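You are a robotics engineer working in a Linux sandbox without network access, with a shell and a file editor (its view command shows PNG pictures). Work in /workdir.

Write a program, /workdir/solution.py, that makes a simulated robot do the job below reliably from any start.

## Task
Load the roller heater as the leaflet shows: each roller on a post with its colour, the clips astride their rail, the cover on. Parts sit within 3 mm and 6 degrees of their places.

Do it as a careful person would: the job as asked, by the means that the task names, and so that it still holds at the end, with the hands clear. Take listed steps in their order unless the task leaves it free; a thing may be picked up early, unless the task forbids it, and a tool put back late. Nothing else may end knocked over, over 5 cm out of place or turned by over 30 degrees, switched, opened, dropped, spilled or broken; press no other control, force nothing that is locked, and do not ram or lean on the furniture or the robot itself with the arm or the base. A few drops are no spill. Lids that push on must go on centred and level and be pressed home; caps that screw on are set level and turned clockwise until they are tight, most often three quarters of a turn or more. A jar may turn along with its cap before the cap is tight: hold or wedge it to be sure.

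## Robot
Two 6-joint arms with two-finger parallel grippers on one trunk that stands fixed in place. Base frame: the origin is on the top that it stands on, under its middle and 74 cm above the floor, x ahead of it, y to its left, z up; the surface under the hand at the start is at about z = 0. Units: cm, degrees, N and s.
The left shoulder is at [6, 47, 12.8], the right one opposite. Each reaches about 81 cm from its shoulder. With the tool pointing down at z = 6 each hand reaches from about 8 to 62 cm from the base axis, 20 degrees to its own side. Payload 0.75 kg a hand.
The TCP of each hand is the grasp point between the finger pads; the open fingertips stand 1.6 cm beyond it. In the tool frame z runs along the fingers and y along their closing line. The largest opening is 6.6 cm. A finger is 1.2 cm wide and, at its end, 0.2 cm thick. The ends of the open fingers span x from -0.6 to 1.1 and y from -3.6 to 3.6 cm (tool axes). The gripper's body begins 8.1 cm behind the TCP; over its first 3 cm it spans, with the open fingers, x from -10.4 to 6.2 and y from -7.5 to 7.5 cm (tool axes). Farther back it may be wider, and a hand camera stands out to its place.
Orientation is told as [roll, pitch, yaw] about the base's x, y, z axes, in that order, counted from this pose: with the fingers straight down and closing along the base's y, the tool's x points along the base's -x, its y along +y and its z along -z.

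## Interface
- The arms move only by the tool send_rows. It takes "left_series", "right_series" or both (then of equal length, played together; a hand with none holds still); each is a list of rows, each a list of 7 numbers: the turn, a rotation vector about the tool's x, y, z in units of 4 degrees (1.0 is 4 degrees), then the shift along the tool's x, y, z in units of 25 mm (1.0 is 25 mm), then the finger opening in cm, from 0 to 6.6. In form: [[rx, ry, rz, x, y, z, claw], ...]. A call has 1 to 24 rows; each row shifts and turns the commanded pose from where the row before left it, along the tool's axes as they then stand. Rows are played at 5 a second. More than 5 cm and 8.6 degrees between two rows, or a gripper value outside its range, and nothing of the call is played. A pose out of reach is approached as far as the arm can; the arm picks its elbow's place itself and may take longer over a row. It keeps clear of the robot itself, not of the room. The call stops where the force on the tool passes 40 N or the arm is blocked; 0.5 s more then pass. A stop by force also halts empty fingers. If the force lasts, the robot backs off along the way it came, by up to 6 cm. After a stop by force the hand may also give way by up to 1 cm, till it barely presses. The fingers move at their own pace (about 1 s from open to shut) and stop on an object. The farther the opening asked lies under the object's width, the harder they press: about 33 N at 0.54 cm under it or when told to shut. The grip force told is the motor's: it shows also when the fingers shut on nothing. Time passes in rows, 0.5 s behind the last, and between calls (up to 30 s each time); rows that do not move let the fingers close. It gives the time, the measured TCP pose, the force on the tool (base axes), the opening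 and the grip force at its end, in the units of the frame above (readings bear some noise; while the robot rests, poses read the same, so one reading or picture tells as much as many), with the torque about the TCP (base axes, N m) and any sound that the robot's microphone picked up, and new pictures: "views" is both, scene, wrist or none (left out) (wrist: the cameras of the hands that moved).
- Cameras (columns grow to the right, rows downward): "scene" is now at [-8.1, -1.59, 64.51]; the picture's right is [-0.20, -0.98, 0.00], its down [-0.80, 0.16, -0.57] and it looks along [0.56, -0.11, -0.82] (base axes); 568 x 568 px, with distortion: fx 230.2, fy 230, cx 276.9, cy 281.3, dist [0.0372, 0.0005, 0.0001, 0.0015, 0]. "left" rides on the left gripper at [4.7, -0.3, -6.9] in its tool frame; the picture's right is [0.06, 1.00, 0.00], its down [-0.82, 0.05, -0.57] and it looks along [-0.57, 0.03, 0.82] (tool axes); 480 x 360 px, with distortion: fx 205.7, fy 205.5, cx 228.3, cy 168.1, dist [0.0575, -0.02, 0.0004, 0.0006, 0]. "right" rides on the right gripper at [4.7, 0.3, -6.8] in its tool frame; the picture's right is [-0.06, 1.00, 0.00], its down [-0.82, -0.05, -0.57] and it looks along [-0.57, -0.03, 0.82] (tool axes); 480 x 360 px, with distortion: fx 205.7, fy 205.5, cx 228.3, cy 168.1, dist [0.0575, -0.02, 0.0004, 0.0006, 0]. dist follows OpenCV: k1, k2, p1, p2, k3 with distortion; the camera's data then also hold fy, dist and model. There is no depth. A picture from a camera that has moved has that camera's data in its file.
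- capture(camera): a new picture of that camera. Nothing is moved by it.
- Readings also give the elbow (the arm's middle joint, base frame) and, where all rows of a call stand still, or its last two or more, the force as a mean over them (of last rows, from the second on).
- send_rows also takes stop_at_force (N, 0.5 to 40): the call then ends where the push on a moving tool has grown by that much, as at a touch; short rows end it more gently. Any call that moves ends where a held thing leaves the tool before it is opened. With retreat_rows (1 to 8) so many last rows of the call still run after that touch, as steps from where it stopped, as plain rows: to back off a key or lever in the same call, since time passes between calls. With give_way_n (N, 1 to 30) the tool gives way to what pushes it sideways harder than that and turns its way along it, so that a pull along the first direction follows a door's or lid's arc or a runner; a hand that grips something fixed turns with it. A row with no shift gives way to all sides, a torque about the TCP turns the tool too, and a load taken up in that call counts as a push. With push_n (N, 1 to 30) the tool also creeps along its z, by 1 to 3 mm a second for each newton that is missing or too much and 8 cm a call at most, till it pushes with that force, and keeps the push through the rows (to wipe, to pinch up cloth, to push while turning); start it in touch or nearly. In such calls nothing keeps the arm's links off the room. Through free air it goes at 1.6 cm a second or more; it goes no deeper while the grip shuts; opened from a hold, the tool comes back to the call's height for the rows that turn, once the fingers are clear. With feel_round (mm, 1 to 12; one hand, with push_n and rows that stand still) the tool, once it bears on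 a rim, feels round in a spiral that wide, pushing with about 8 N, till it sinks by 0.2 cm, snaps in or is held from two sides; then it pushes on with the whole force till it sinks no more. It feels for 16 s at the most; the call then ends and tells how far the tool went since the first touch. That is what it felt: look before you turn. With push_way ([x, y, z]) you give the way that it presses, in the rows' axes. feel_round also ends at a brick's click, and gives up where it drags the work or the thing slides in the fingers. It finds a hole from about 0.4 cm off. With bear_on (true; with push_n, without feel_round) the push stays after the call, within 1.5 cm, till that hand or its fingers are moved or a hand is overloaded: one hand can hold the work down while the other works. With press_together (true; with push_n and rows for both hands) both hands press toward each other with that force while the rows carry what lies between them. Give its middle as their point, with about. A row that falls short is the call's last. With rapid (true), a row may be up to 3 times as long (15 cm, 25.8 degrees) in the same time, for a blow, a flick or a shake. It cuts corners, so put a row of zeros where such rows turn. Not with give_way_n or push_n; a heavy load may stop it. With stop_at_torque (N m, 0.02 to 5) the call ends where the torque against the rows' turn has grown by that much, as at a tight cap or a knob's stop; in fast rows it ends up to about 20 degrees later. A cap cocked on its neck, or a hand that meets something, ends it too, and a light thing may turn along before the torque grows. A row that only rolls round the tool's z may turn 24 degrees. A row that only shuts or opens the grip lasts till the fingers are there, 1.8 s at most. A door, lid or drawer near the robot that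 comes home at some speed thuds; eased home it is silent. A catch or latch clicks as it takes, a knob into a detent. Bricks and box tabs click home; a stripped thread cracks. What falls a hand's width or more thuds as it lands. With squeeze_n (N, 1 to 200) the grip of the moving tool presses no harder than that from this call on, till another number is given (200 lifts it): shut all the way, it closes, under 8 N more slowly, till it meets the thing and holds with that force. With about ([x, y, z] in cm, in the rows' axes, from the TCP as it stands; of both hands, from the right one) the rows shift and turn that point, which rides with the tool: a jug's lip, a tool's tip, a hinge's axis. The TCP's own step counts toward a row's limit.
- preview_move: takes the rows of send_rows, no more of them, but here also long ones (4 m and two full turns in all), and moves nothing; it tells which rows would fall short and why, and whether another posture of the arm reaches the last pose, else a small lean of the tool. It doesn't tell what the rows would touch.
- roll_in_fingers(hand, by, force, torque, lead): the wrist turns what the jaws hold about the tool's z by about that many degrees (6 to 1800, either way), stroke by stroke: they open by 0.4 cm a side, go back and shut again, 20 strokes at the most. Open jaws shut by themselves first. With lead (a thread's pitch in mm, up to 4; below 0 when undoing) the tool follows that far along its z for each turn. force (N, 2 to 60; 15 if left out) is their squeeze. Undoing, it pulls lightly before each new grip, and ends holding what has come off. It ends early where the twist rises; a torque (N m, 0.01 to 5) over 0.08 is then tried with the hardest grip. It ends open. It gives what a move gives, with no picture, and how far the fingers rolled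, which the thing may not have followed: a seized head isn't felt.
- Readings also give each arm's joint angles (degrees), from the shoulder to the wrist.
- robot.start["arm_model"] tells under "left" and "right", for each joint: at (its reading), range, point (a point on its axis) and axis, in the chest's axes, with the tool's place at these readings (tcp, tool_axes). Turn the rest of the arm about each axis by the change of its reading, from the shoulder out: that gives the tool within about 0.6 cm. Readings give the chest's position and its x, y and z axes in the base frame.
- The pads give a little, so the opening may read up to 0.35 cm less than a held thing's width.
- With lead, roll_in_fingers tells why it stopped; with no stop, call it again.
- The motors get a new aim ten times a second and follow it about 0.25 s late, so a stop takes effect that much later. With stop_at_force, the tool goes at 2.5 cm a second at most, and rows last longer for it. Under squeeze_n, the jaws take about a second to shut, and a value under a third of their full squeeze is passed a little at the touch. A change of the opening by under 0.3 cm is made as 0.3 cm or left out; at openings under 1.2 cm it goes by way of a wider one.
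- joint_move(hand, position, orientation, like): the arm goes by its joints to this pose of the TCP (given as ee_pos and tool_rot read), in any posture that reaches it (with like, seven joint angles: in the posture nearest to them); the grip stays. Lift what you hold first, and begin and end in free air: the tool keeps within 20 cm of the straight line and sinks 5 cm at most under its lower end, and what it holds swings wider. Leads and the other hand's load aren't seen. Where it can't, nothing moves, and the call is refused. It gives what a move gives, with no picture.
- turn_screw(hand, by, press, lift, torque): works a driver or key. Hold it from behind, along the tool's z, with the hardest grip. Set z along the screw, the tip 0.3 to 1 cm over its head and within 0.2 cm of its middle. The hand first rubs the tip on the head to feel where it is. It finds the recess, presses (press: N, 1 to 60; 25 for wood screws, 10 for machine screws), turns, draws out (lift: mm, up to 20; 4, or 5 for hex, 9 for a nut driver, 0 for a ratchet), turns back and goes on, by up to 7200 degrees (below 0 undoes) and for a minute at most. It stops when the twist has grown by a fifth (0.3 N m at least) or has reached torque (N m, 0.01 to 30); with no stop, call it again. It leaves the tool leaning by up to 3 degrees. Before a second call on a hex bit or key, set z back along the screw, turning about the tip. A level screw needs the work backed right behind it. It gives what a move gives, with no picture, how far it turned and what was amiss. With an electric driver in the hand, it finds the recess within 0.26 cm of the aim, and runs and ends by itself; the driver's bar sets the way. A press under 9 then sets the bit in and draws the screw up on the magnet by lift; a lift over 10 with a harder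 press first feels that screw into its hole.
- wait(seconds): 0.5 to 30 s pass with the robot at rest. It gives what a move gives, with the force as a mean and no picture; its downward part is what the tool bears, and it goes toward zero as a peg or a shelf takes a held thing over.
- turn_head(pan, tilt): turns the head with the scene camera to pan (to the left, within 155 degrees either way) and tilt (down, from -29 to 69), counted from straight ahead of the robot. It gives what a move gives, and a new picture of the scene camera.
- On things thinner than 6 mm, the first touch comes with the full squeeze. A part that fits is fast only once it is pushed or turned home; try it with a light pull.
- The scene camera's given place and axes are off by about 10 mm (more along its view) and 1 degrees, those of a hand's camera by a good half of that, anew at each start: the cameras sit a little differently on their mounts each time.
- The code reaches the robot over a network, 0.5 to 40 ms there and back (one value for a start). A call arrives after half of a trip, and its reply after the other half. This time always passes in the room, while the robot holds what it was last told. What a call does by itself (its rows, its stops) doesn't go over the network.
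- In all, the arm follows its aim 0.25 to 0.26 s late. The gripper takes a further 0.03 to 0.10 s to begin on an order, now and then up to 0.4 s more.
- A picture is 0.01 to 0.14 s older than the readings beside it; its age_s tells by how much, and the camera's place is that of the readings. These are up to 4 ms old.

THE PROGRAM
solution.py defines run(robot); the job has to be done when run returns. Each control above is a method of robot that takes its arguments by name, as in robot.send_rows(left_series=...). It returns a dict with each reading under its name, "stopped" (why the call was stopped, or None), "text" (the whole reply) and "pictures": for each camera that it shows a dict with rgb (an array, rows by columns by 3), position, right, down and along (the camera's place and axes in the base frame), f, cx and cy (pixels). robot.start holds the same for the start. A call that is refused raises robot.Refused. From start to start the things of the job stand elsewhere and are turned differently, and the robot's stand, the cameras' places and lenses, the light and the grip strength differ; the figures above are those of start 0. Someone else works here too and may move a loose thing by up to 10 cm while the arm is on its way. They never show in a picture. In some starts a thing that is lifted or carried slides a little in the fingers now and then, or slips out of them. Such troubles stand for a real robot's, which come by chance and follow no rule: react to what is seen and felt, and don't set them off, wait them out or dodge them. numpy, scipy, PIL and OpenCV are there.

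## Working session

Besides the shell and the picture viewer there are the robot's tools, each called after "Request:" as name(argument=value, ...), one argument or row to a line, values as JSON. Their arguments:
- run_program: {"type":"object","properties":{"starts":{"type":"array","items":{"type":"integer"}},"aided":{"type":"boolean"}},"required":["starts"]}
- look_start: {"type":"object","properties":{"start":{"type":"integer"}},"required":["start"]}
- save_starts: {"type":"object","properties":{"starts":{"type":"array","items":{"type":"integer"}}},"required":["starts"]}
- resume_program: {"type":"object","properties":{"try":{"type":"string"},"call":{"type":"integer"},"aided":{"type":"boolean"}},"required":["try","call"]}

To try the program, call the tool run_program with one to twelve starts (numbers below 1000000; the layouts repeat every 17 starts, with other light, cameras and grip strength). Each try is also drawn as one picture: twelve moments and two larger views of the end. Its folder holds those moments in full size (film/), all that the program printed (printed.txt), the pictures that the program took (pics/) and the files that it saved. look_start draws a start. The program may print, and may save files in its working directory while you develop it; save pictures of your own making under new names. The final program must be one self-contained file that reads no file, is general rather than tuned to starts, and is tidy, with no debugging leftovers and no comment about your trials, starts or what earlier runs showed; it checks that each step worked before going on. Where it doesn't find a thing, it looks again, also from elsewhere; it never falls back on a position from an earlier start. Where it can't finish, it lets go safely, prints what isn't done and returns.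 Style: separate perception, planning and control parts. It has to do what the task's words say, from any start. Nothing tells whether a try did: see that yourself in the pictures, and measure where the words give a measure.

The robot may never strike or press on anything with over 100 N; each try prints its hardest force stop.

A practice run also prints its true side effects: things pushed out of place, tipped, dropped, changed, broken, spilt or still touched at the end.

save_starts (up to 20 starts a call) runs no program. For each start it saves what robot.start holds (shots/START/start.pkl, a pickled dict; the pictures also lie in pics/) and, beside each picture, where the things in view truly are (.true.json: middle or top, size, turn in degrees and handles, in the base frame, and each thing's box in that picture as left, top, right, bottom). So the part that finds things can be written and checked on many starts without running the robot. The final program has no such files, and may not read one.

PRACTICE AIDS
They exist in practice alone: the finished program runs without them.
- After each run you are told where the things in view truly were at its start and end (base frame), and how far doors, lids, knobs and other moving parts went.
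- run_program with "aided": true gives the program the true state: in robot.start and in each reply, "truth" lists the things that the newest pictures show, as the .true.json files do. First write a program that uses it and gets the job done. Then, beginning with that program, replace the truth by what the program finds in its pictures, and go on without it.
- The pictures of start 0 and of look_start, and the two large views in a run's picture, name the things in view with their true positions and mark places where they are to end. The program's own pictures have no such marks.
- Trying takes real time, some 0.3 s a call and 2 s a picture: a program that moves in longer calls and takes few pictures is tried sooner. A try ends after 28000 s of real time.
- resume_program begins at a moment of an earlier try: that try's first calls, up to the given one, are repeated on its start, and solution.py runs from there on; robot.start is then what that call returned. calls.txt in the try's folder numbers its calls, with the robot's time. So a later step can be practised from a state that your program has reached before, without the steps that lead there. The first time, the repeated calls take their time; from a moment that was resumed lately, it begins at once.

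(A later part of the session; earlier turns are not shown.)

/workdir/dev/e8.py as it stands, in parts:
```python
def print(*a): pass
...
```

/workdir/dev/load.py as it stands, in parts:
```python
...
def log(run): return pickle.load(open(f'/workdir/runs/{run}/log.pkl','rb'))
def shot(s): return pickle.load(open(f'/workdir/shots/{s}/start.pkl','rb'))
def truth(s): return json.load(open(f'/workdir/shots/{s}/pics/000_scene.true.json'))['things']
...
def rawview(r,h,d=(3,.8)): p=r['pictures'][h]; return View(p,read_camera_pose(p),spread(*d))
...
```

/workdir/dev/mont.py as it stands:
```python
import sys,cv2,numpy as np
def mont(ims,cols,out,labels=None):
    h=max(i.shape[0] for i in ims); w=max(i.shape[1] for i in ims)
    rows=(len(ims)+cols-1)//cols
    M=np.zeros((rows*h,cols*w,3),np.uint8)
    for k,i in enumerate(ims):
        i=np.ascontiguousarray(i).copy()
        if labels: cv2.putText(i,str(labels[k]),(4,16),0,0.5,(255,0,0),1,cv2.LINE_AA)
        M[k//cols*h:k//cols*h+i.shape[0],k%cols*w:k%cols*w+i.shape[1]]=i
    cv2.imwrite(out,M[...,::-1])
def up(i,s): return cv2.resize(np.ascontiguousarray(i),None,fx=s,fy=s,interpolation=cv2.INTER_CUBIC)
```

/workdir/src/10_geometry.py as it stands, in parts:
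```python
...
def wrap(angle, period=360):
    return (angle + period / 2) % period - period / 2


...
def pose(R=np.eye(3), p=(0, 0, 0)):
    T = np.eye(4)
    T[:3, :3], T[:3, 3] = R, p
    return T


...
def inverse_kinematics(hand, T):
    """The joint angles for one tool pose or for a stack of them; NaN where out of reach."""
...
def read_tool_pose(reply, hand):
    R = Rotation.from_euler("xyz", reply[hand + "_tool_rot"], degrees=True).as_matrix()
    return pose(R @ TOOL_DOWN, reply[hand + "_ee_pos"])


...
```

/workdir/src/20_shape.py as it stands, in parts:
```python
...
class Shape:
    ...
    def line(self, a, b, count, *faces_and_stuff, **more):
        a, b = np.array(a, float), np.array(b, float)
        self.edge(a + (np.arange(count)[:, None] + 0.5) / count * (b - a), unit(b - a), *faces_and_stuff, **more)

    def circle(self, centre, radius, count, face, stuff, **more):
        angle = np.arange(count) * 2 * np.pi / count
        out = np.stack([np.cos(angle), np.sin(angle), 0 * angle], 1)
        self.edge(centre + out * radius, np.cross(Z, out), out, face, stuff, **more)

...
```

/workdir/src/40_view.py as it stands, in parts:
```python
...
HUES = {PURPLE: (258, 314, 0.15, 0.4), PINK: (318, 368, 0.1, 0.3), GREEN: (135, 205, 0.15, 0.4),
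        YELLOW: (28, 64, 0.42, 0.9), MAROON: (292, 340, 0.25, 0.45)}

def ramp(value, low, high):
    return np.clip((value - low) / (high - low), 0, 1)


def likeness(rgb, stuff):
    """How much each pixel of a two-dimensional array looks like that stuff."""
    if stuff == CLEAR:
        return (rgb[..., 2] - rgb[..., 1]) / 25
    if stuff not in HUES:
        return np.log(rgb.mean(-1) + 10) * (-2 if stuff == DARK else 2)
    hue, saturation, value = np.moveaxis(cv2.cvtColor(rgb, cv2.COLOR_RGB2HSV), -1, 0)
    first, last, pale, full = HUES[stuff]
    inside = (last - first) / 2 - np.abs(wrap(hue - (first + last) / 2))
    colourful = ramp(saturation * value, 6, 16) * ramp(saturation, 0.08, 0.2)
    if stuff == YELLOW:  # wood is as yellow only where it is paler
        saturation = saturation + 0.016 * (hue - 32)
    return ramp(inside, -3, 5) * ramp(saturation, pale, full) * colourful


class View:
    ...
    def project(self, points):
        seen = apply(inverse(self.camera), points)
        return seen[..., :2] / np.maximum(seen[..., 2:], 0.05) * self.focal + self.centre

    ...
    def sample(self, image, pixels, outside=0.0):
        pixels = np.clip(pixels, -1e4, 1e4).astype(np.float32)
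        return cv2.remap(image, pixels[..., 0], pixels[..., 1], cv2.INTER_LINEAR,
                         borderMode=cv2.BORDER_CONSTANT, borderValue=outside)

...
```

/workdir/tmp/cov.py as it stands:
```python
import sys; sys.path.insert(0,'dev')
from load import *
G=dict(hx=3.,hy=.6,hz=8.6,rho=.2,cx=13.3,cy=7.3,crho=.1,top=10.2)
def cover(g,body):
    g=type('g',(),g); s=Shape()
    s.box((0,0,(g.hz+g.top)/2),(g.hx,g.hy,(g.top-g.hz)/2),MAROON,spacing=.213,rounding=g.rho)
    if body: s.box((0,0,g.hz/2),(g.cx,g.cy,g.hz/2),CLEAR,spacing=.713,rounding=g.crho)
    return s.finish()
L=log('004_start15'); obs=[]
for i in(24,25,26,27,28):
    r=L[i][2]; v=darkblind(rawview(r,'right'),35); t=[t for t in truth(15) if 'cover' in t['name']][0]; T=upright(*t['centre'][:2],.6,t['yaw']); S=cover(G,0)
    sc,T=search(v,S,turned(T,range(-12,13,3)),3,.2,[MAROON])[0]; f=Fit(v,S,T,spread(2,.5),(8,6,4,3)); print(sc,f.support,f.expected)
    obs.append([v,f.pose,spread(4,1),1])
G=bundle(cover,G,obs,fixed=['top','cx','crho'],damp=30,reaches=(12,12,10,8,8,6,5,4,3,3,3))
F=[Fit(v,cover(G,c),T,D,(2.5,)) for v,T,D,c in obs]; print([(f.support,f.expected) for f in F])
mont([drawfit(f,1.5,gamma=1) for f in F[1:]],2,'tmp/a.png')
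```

View /workdir/tmp/a.png

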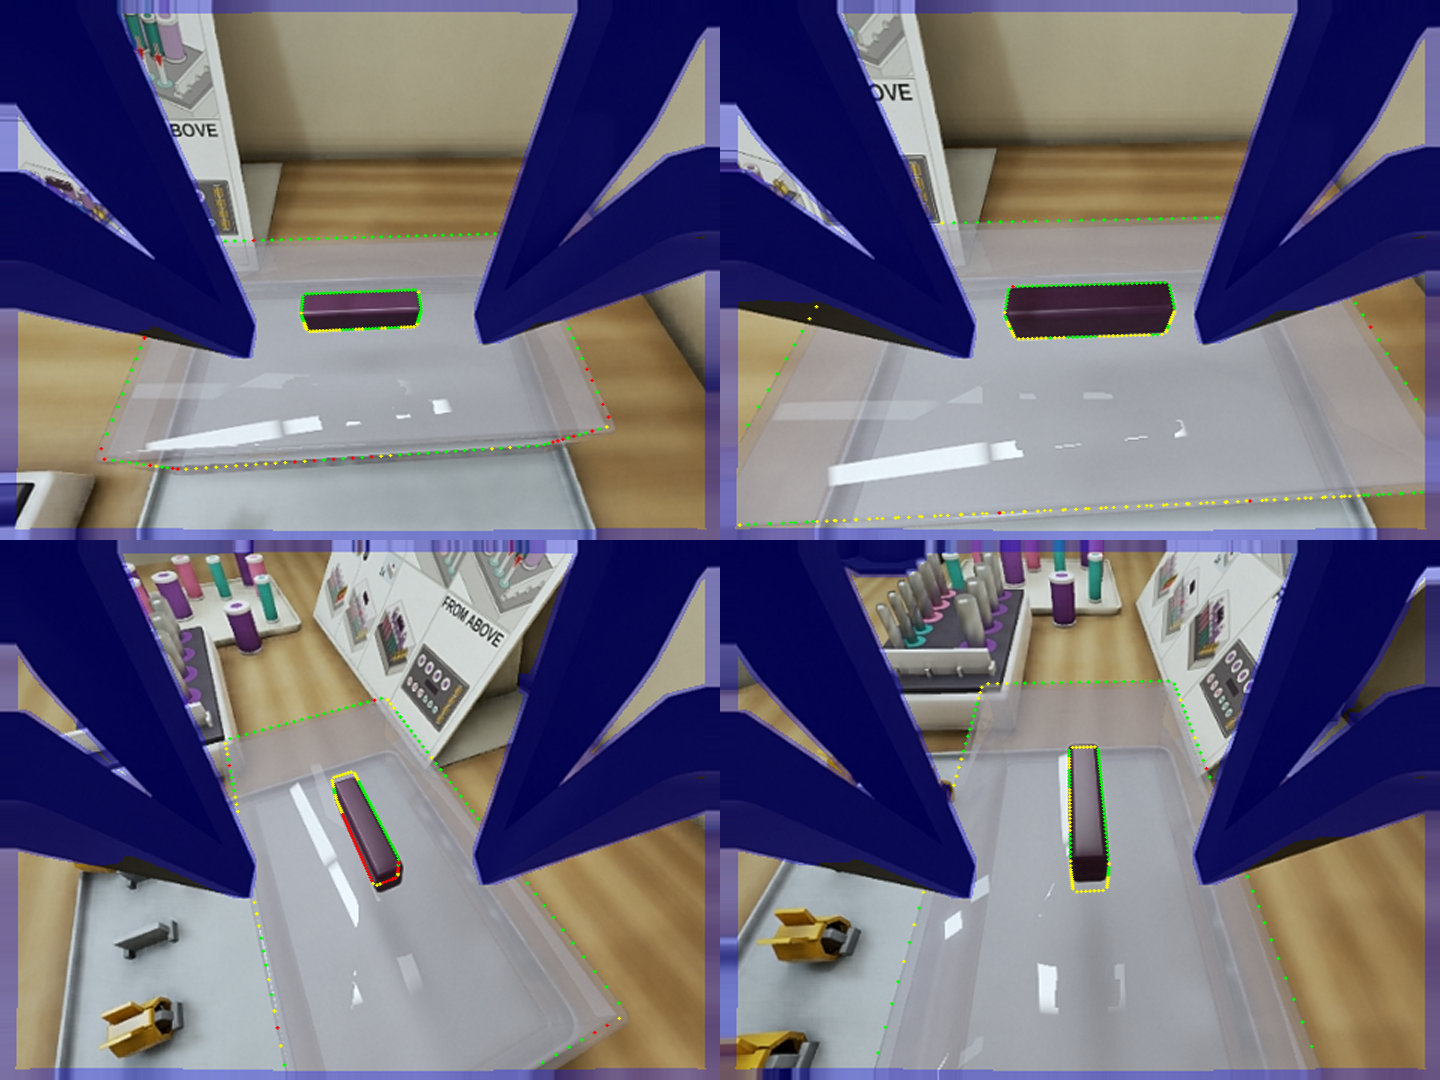

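```bash
cd /workdir && python - <<'E'
s=open('/workdir/src/40_view.py').read()
s=s.replace("MAROON: (292, 340, 0.25, 0.45)","MAROON: (294, 366, 0.12, 0.35)").replace("ramp(saturation * value, 6, 16)","ramp(saturation * value, 4, 12)")
open('/workdir/src/40_view.py','w').write(s)
E
sed -i "s/hx=3.,hy=.6,hz=8.6/hx=3.5,hy=.7,hz=8.2/; s/darkblind(rawview(r,'right'),35)/darkblind(rawview(r,'right'),50)/" tmp/cov.py; python tmp/cov.py
```

```text
0.904182276977782 100 100
0.9051996277314942 100 100
0.9319934176254233 100 100
0.7955383683563346 80 100
0.43304555795533406 94 110
res [0.1  0.26 0.21 0.24 0.16]
{'hx': 3.533, 'hy': 0.78, 'hz': 8.168, 'rho': 0.21, 'cx': 13.3, 'cy': 7.162, 'crho': 0.1, 'top': 10.2}
sd {'hx': 0.009, 'hy': 0.005, 'hz': 0.016, 'rho': 0.028, 'cy': 0.007}
[(156, 213), (164, 215), (150, 201), (131, 184), (137, 176)]
```

View /workdir/tmp/a.png

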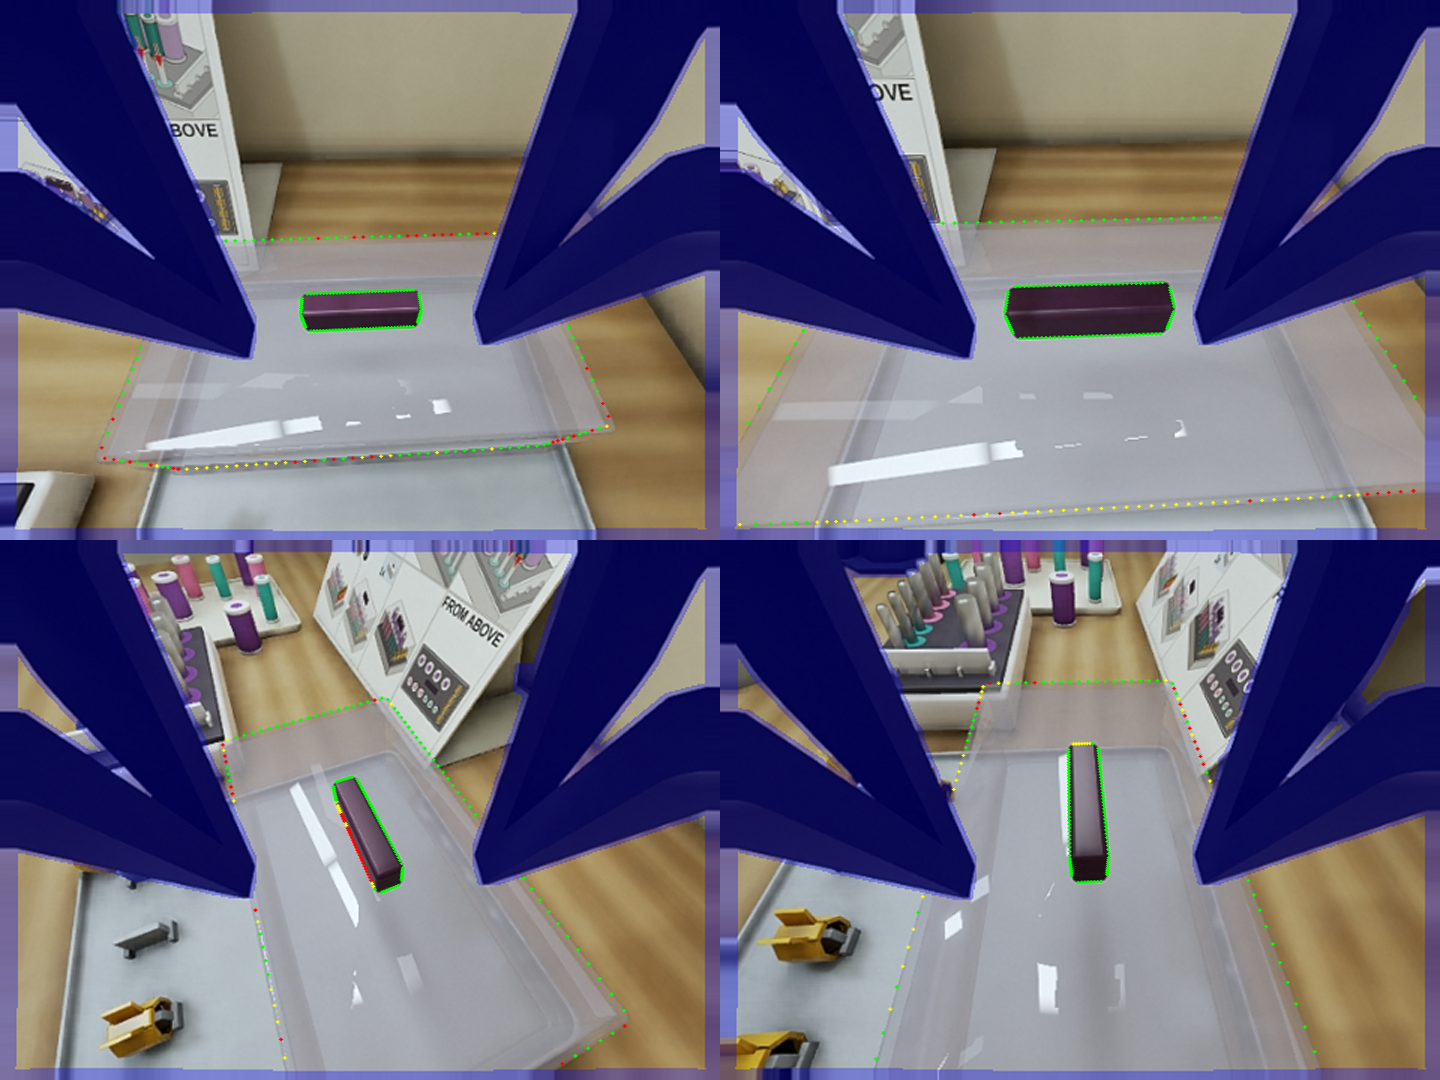

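```bash
cd /workdir && cat > tmp/v5.py <<'E'
import sys; sys.path.insert(0,'dev')
from load import *
ims=[]
for s in (0,1,2,7,9,11,12,16):
    v=rawview(shot(s),'scene'); xs=np.arange(78,-8,-.25); ys=np.arange(60,-62,-.25)
    P=np.stack([*np.meshgrid(xs,ys,indexing='ij'),np.zeros((len(xs),len(ys)))],-1)
    im=v.sample(v.rgb,v.project(P)).astype(np.uint8)
    for x in range(0,80,10): cv2.line(im,(0,int((78-x)*4)),(8,int((78-x)*4)),(255,0,0)); cv2.putText(im,str(x),(10,int((78-x)*4)+4),0,.35,(255,0,0))
    for t in truth(s): cv2.circle(im,(int((60-t['centre'][1])*4),int((78-t['centre'][0])*4)),3,(0,0,255),-1)
    ims.append(im)
mont(ims,3,'tmp/a.png',(0,1,2,7,9,11,12,16))
import re,glob
seen={}
for f in glob.glob('runs/*/log.pkl'):
    for t,c,r in pickle.load(open(f,'rb')):
        for a in r.get('truth',[]):
            if 'tray' in a['name'] or 'leaf' in a['name']: seen[f.split('start')[1].split('/')[0],a['name']]=(a['centre'],a['size'],a['yaw'])
for k in sorted(seen): print(k,seen[k])
E
python tmp/v5.py
```

```text
(no output)
```

View /workdir/tmp/a.png

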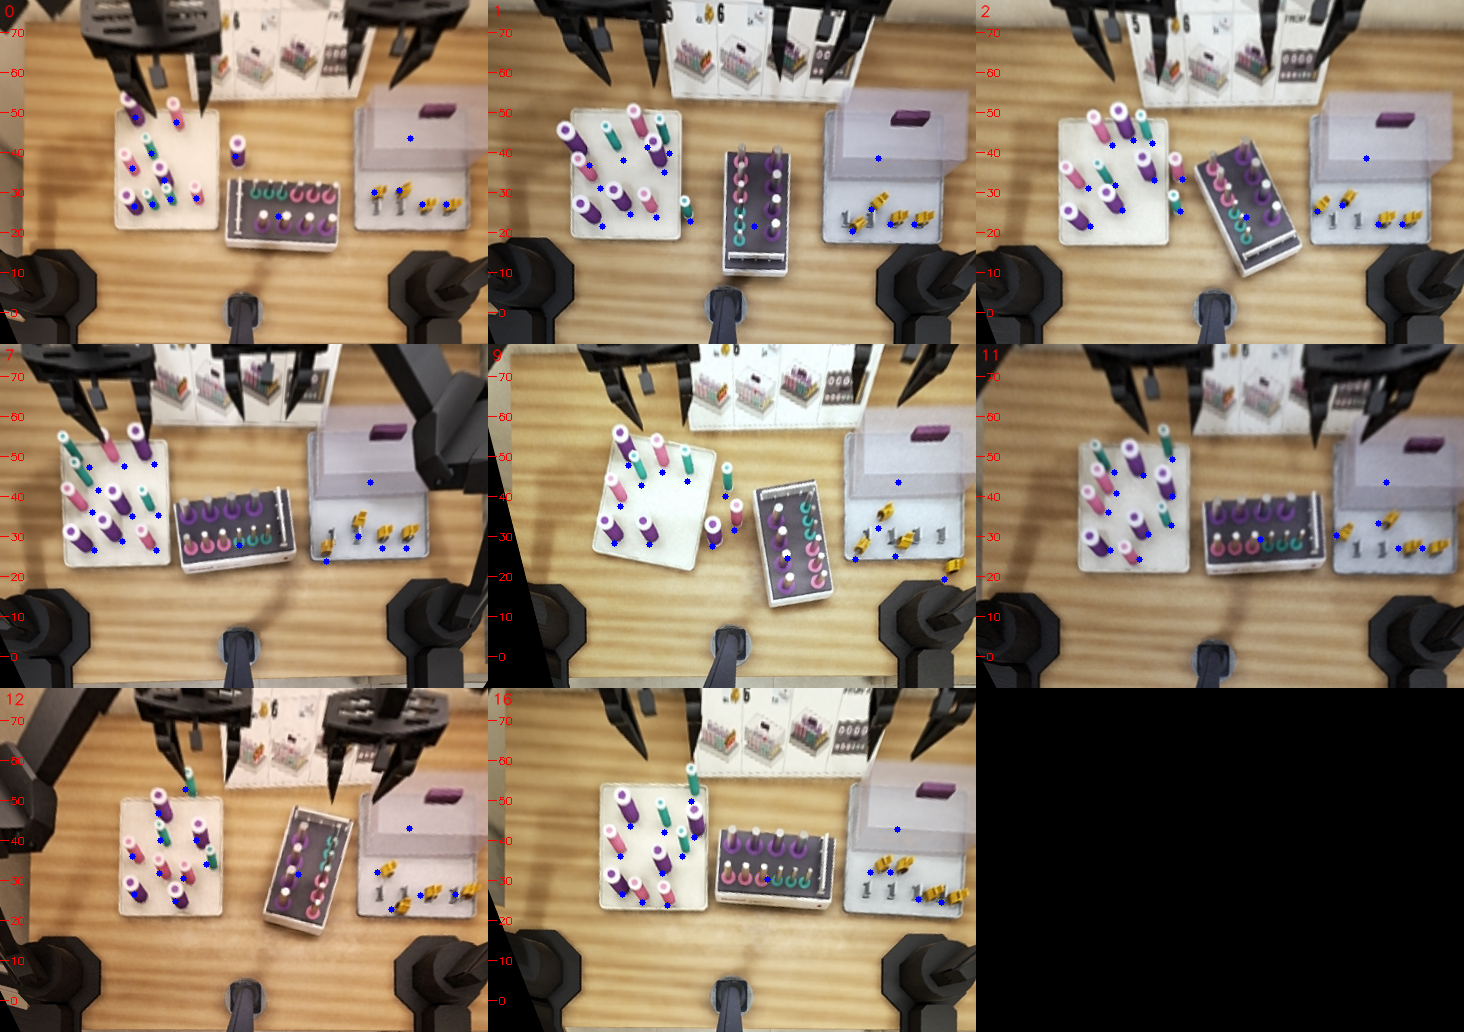

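```bash
cd /workdir && cat > tmp/f4.py <<'E'
import sys; sys.path.insert(0,'dev')
from load import *
D=[]
for f in sorted(glob.glob('runs/00[4-8]*/log.pkl')):
    L=pickle.load(open(f,'rb')); prev=None
    for t,c,r in L:
        if c is None: continue
        for h in HANDS:
            if prev is None or h+'_ee_pos' not in r: continue
            A=pose(prev[h][1],prev[h][0]); B=pose(c[h][1],c[h][0]); d=np.linalg.norm(B[:3,3]-A[:3,3])
            if d<2: continue
            k=min(1,2.5/d); rv=Rotation.from_matrix(B[:3,:3].T@A[:3,:3]).as_rotvec()
            M=pose(B[:3,:3]@Rotation.from_rotvec(rv*k).as_matrix(),B[:3,3]+k*(A[:3,3]-B[:3,3]))
            qc=inverse_kinematics(h,B); qm=inverse_kinematics(h,read_tool_pose(r,h)); dq=wrap(qc-inverse_kinematics(h,M))
            if np.isnan(qc+qm+dq).any() or qc[2]<24 or abs(wrap(qc-qm)).max()>4: continue
            D.append((f.split('/')[1]+h,qc,wrap(qc-qm),dq))
        prev=c
n,q,e,dq=map(np.array,zip(*D)); print(len(q))
r=np.radians(q); s2=np.sin(r[:,1]+.197); c3=np.cos(r[:,1]+r[:,2]-np.pi/2); c5=np.cos(r[:,1]+r[:,2]+r[:,4]-np.pi/2)
load={0:0*s2,1:(30*s2*1.3+30*c3*.9+8*c5)/50,2:(30*c3*.9+8*c5)/27,3:0*s2,4:c5,5:0*s2}
im=np.full((600,1500,3),255,np.uint8)
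for j in range(6):
    k=np.abs(dq[:,j])>1.2; s=np.sign(dq[:,j]); A=np.c_[np.ones(len(s)),load[j],s,s*np.abs(load[j])]
    x=np.linalg.lstsq(A[k],e[k,j],rcond=None)[0]; res=e[:,j]-A@x
    print(j,k.sum(),x,'raw sd %.2f res sd %.2f'%(e[k,j].std(),res[k].std()))
    W=[np.linalg.lstsq(A[k&(n==a)][:,[0,2]],e[k&(n==a),j],rcond=None)[0] for a in sorted(set(n)) if (k&(n==a)).sum()>12]; print('   centre',np.array(W)[:,0].round(2),'\n   width',np.array(W)[:,1].round(2))
    ox,oy=j%3*500,j//3*300; cv2.line(im,(ox,oy+150),(ox+500,oy+150),(0,0,0))
    for a,b,c in zip((load[j] if j in(1,2,4) else q[:,j]/180)[k],e[k,j],s[k]): cv2.circle(im,(int(ox+200+a*190),int(oy+150-b*55)),2,(255,0,0) if c>0 else (0,0,255),-1)
cv2.imwrite('tmp/a.png',im[...,::-1])
E
python tmp/f4.py
```

```text
378
0 220 [-0.028  0.     0.142  0.   ] raw sd 0.26 res sd 0.22
   centre [ 0.09  0.05 -0.   -0.25  0.15 -0.11  0.11 -0.11 -0.19 -0.14] 
   width [0.13 0.14 0.15 0.14 0.12 0.1  0.15 0.14 0.24 0.07]
1 245 [ 0.528 -1.009  0.93   0.168] raw sd 1.11 res sd 0.45
   centre [ 0.02  0.41 -0.53 -0.15 -0.64 -0.47 -0.07 -0.84 -0.29 -0.66 -0.4  -0.34 -0.2 ] 
   width [0.91 0.5  1.07 0.97 0.84 0.94 0.87 0.99 0.97 0.95 1.05 1.27 0.79]
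2 351 [ 0.695 -0.845 -0.433  0.906] raw sd 0.69 res sd 0.50
   centre [-0.42 -0.06  0.23 -0.29  0.25  0.05 -0.2   0.34  0.01 -0.18 -0.32 -0.34 -0.15 -0.25] 
   width [0.54 0.56 0.61 0.38 0.09 0.19 0.58 0.3  0.51 0.23 0.45 0.6  0.32 0.56]
3 106 [-0.05   0.     0.107  0.   ] raw sd 0.46 res sd 0.45
   centre [-0.19 -0.6 ] 
   width [0.21 0.02]
4 304 [ 0.005  0.261  0.273 -0.021] raw sd 0.44 res sd 0.36
   centre [ 0.16  0.05 -0.12 -0.06  0.18 -0.29  0.04  0.06  0.  ] 
   width [0.29 0.37 0.12 0.2  0.36 0.05 0.29 0.17 0.33]
5 272 [-0.048  0.     0.241  0.   ] raw sd 0.40 res sd 0.32
   centre [-0.08  0.07 -0.24 -0.11 -0.29  0.21 -0.23  0.09 -0.19  0.05 -0.16  0.2  -0.19] 
   width [0.19 0.19 0.31 0.33 0.24 0.2  0.21 0.2  0.26 0.23 0.35 0.19 0.2 ]
```

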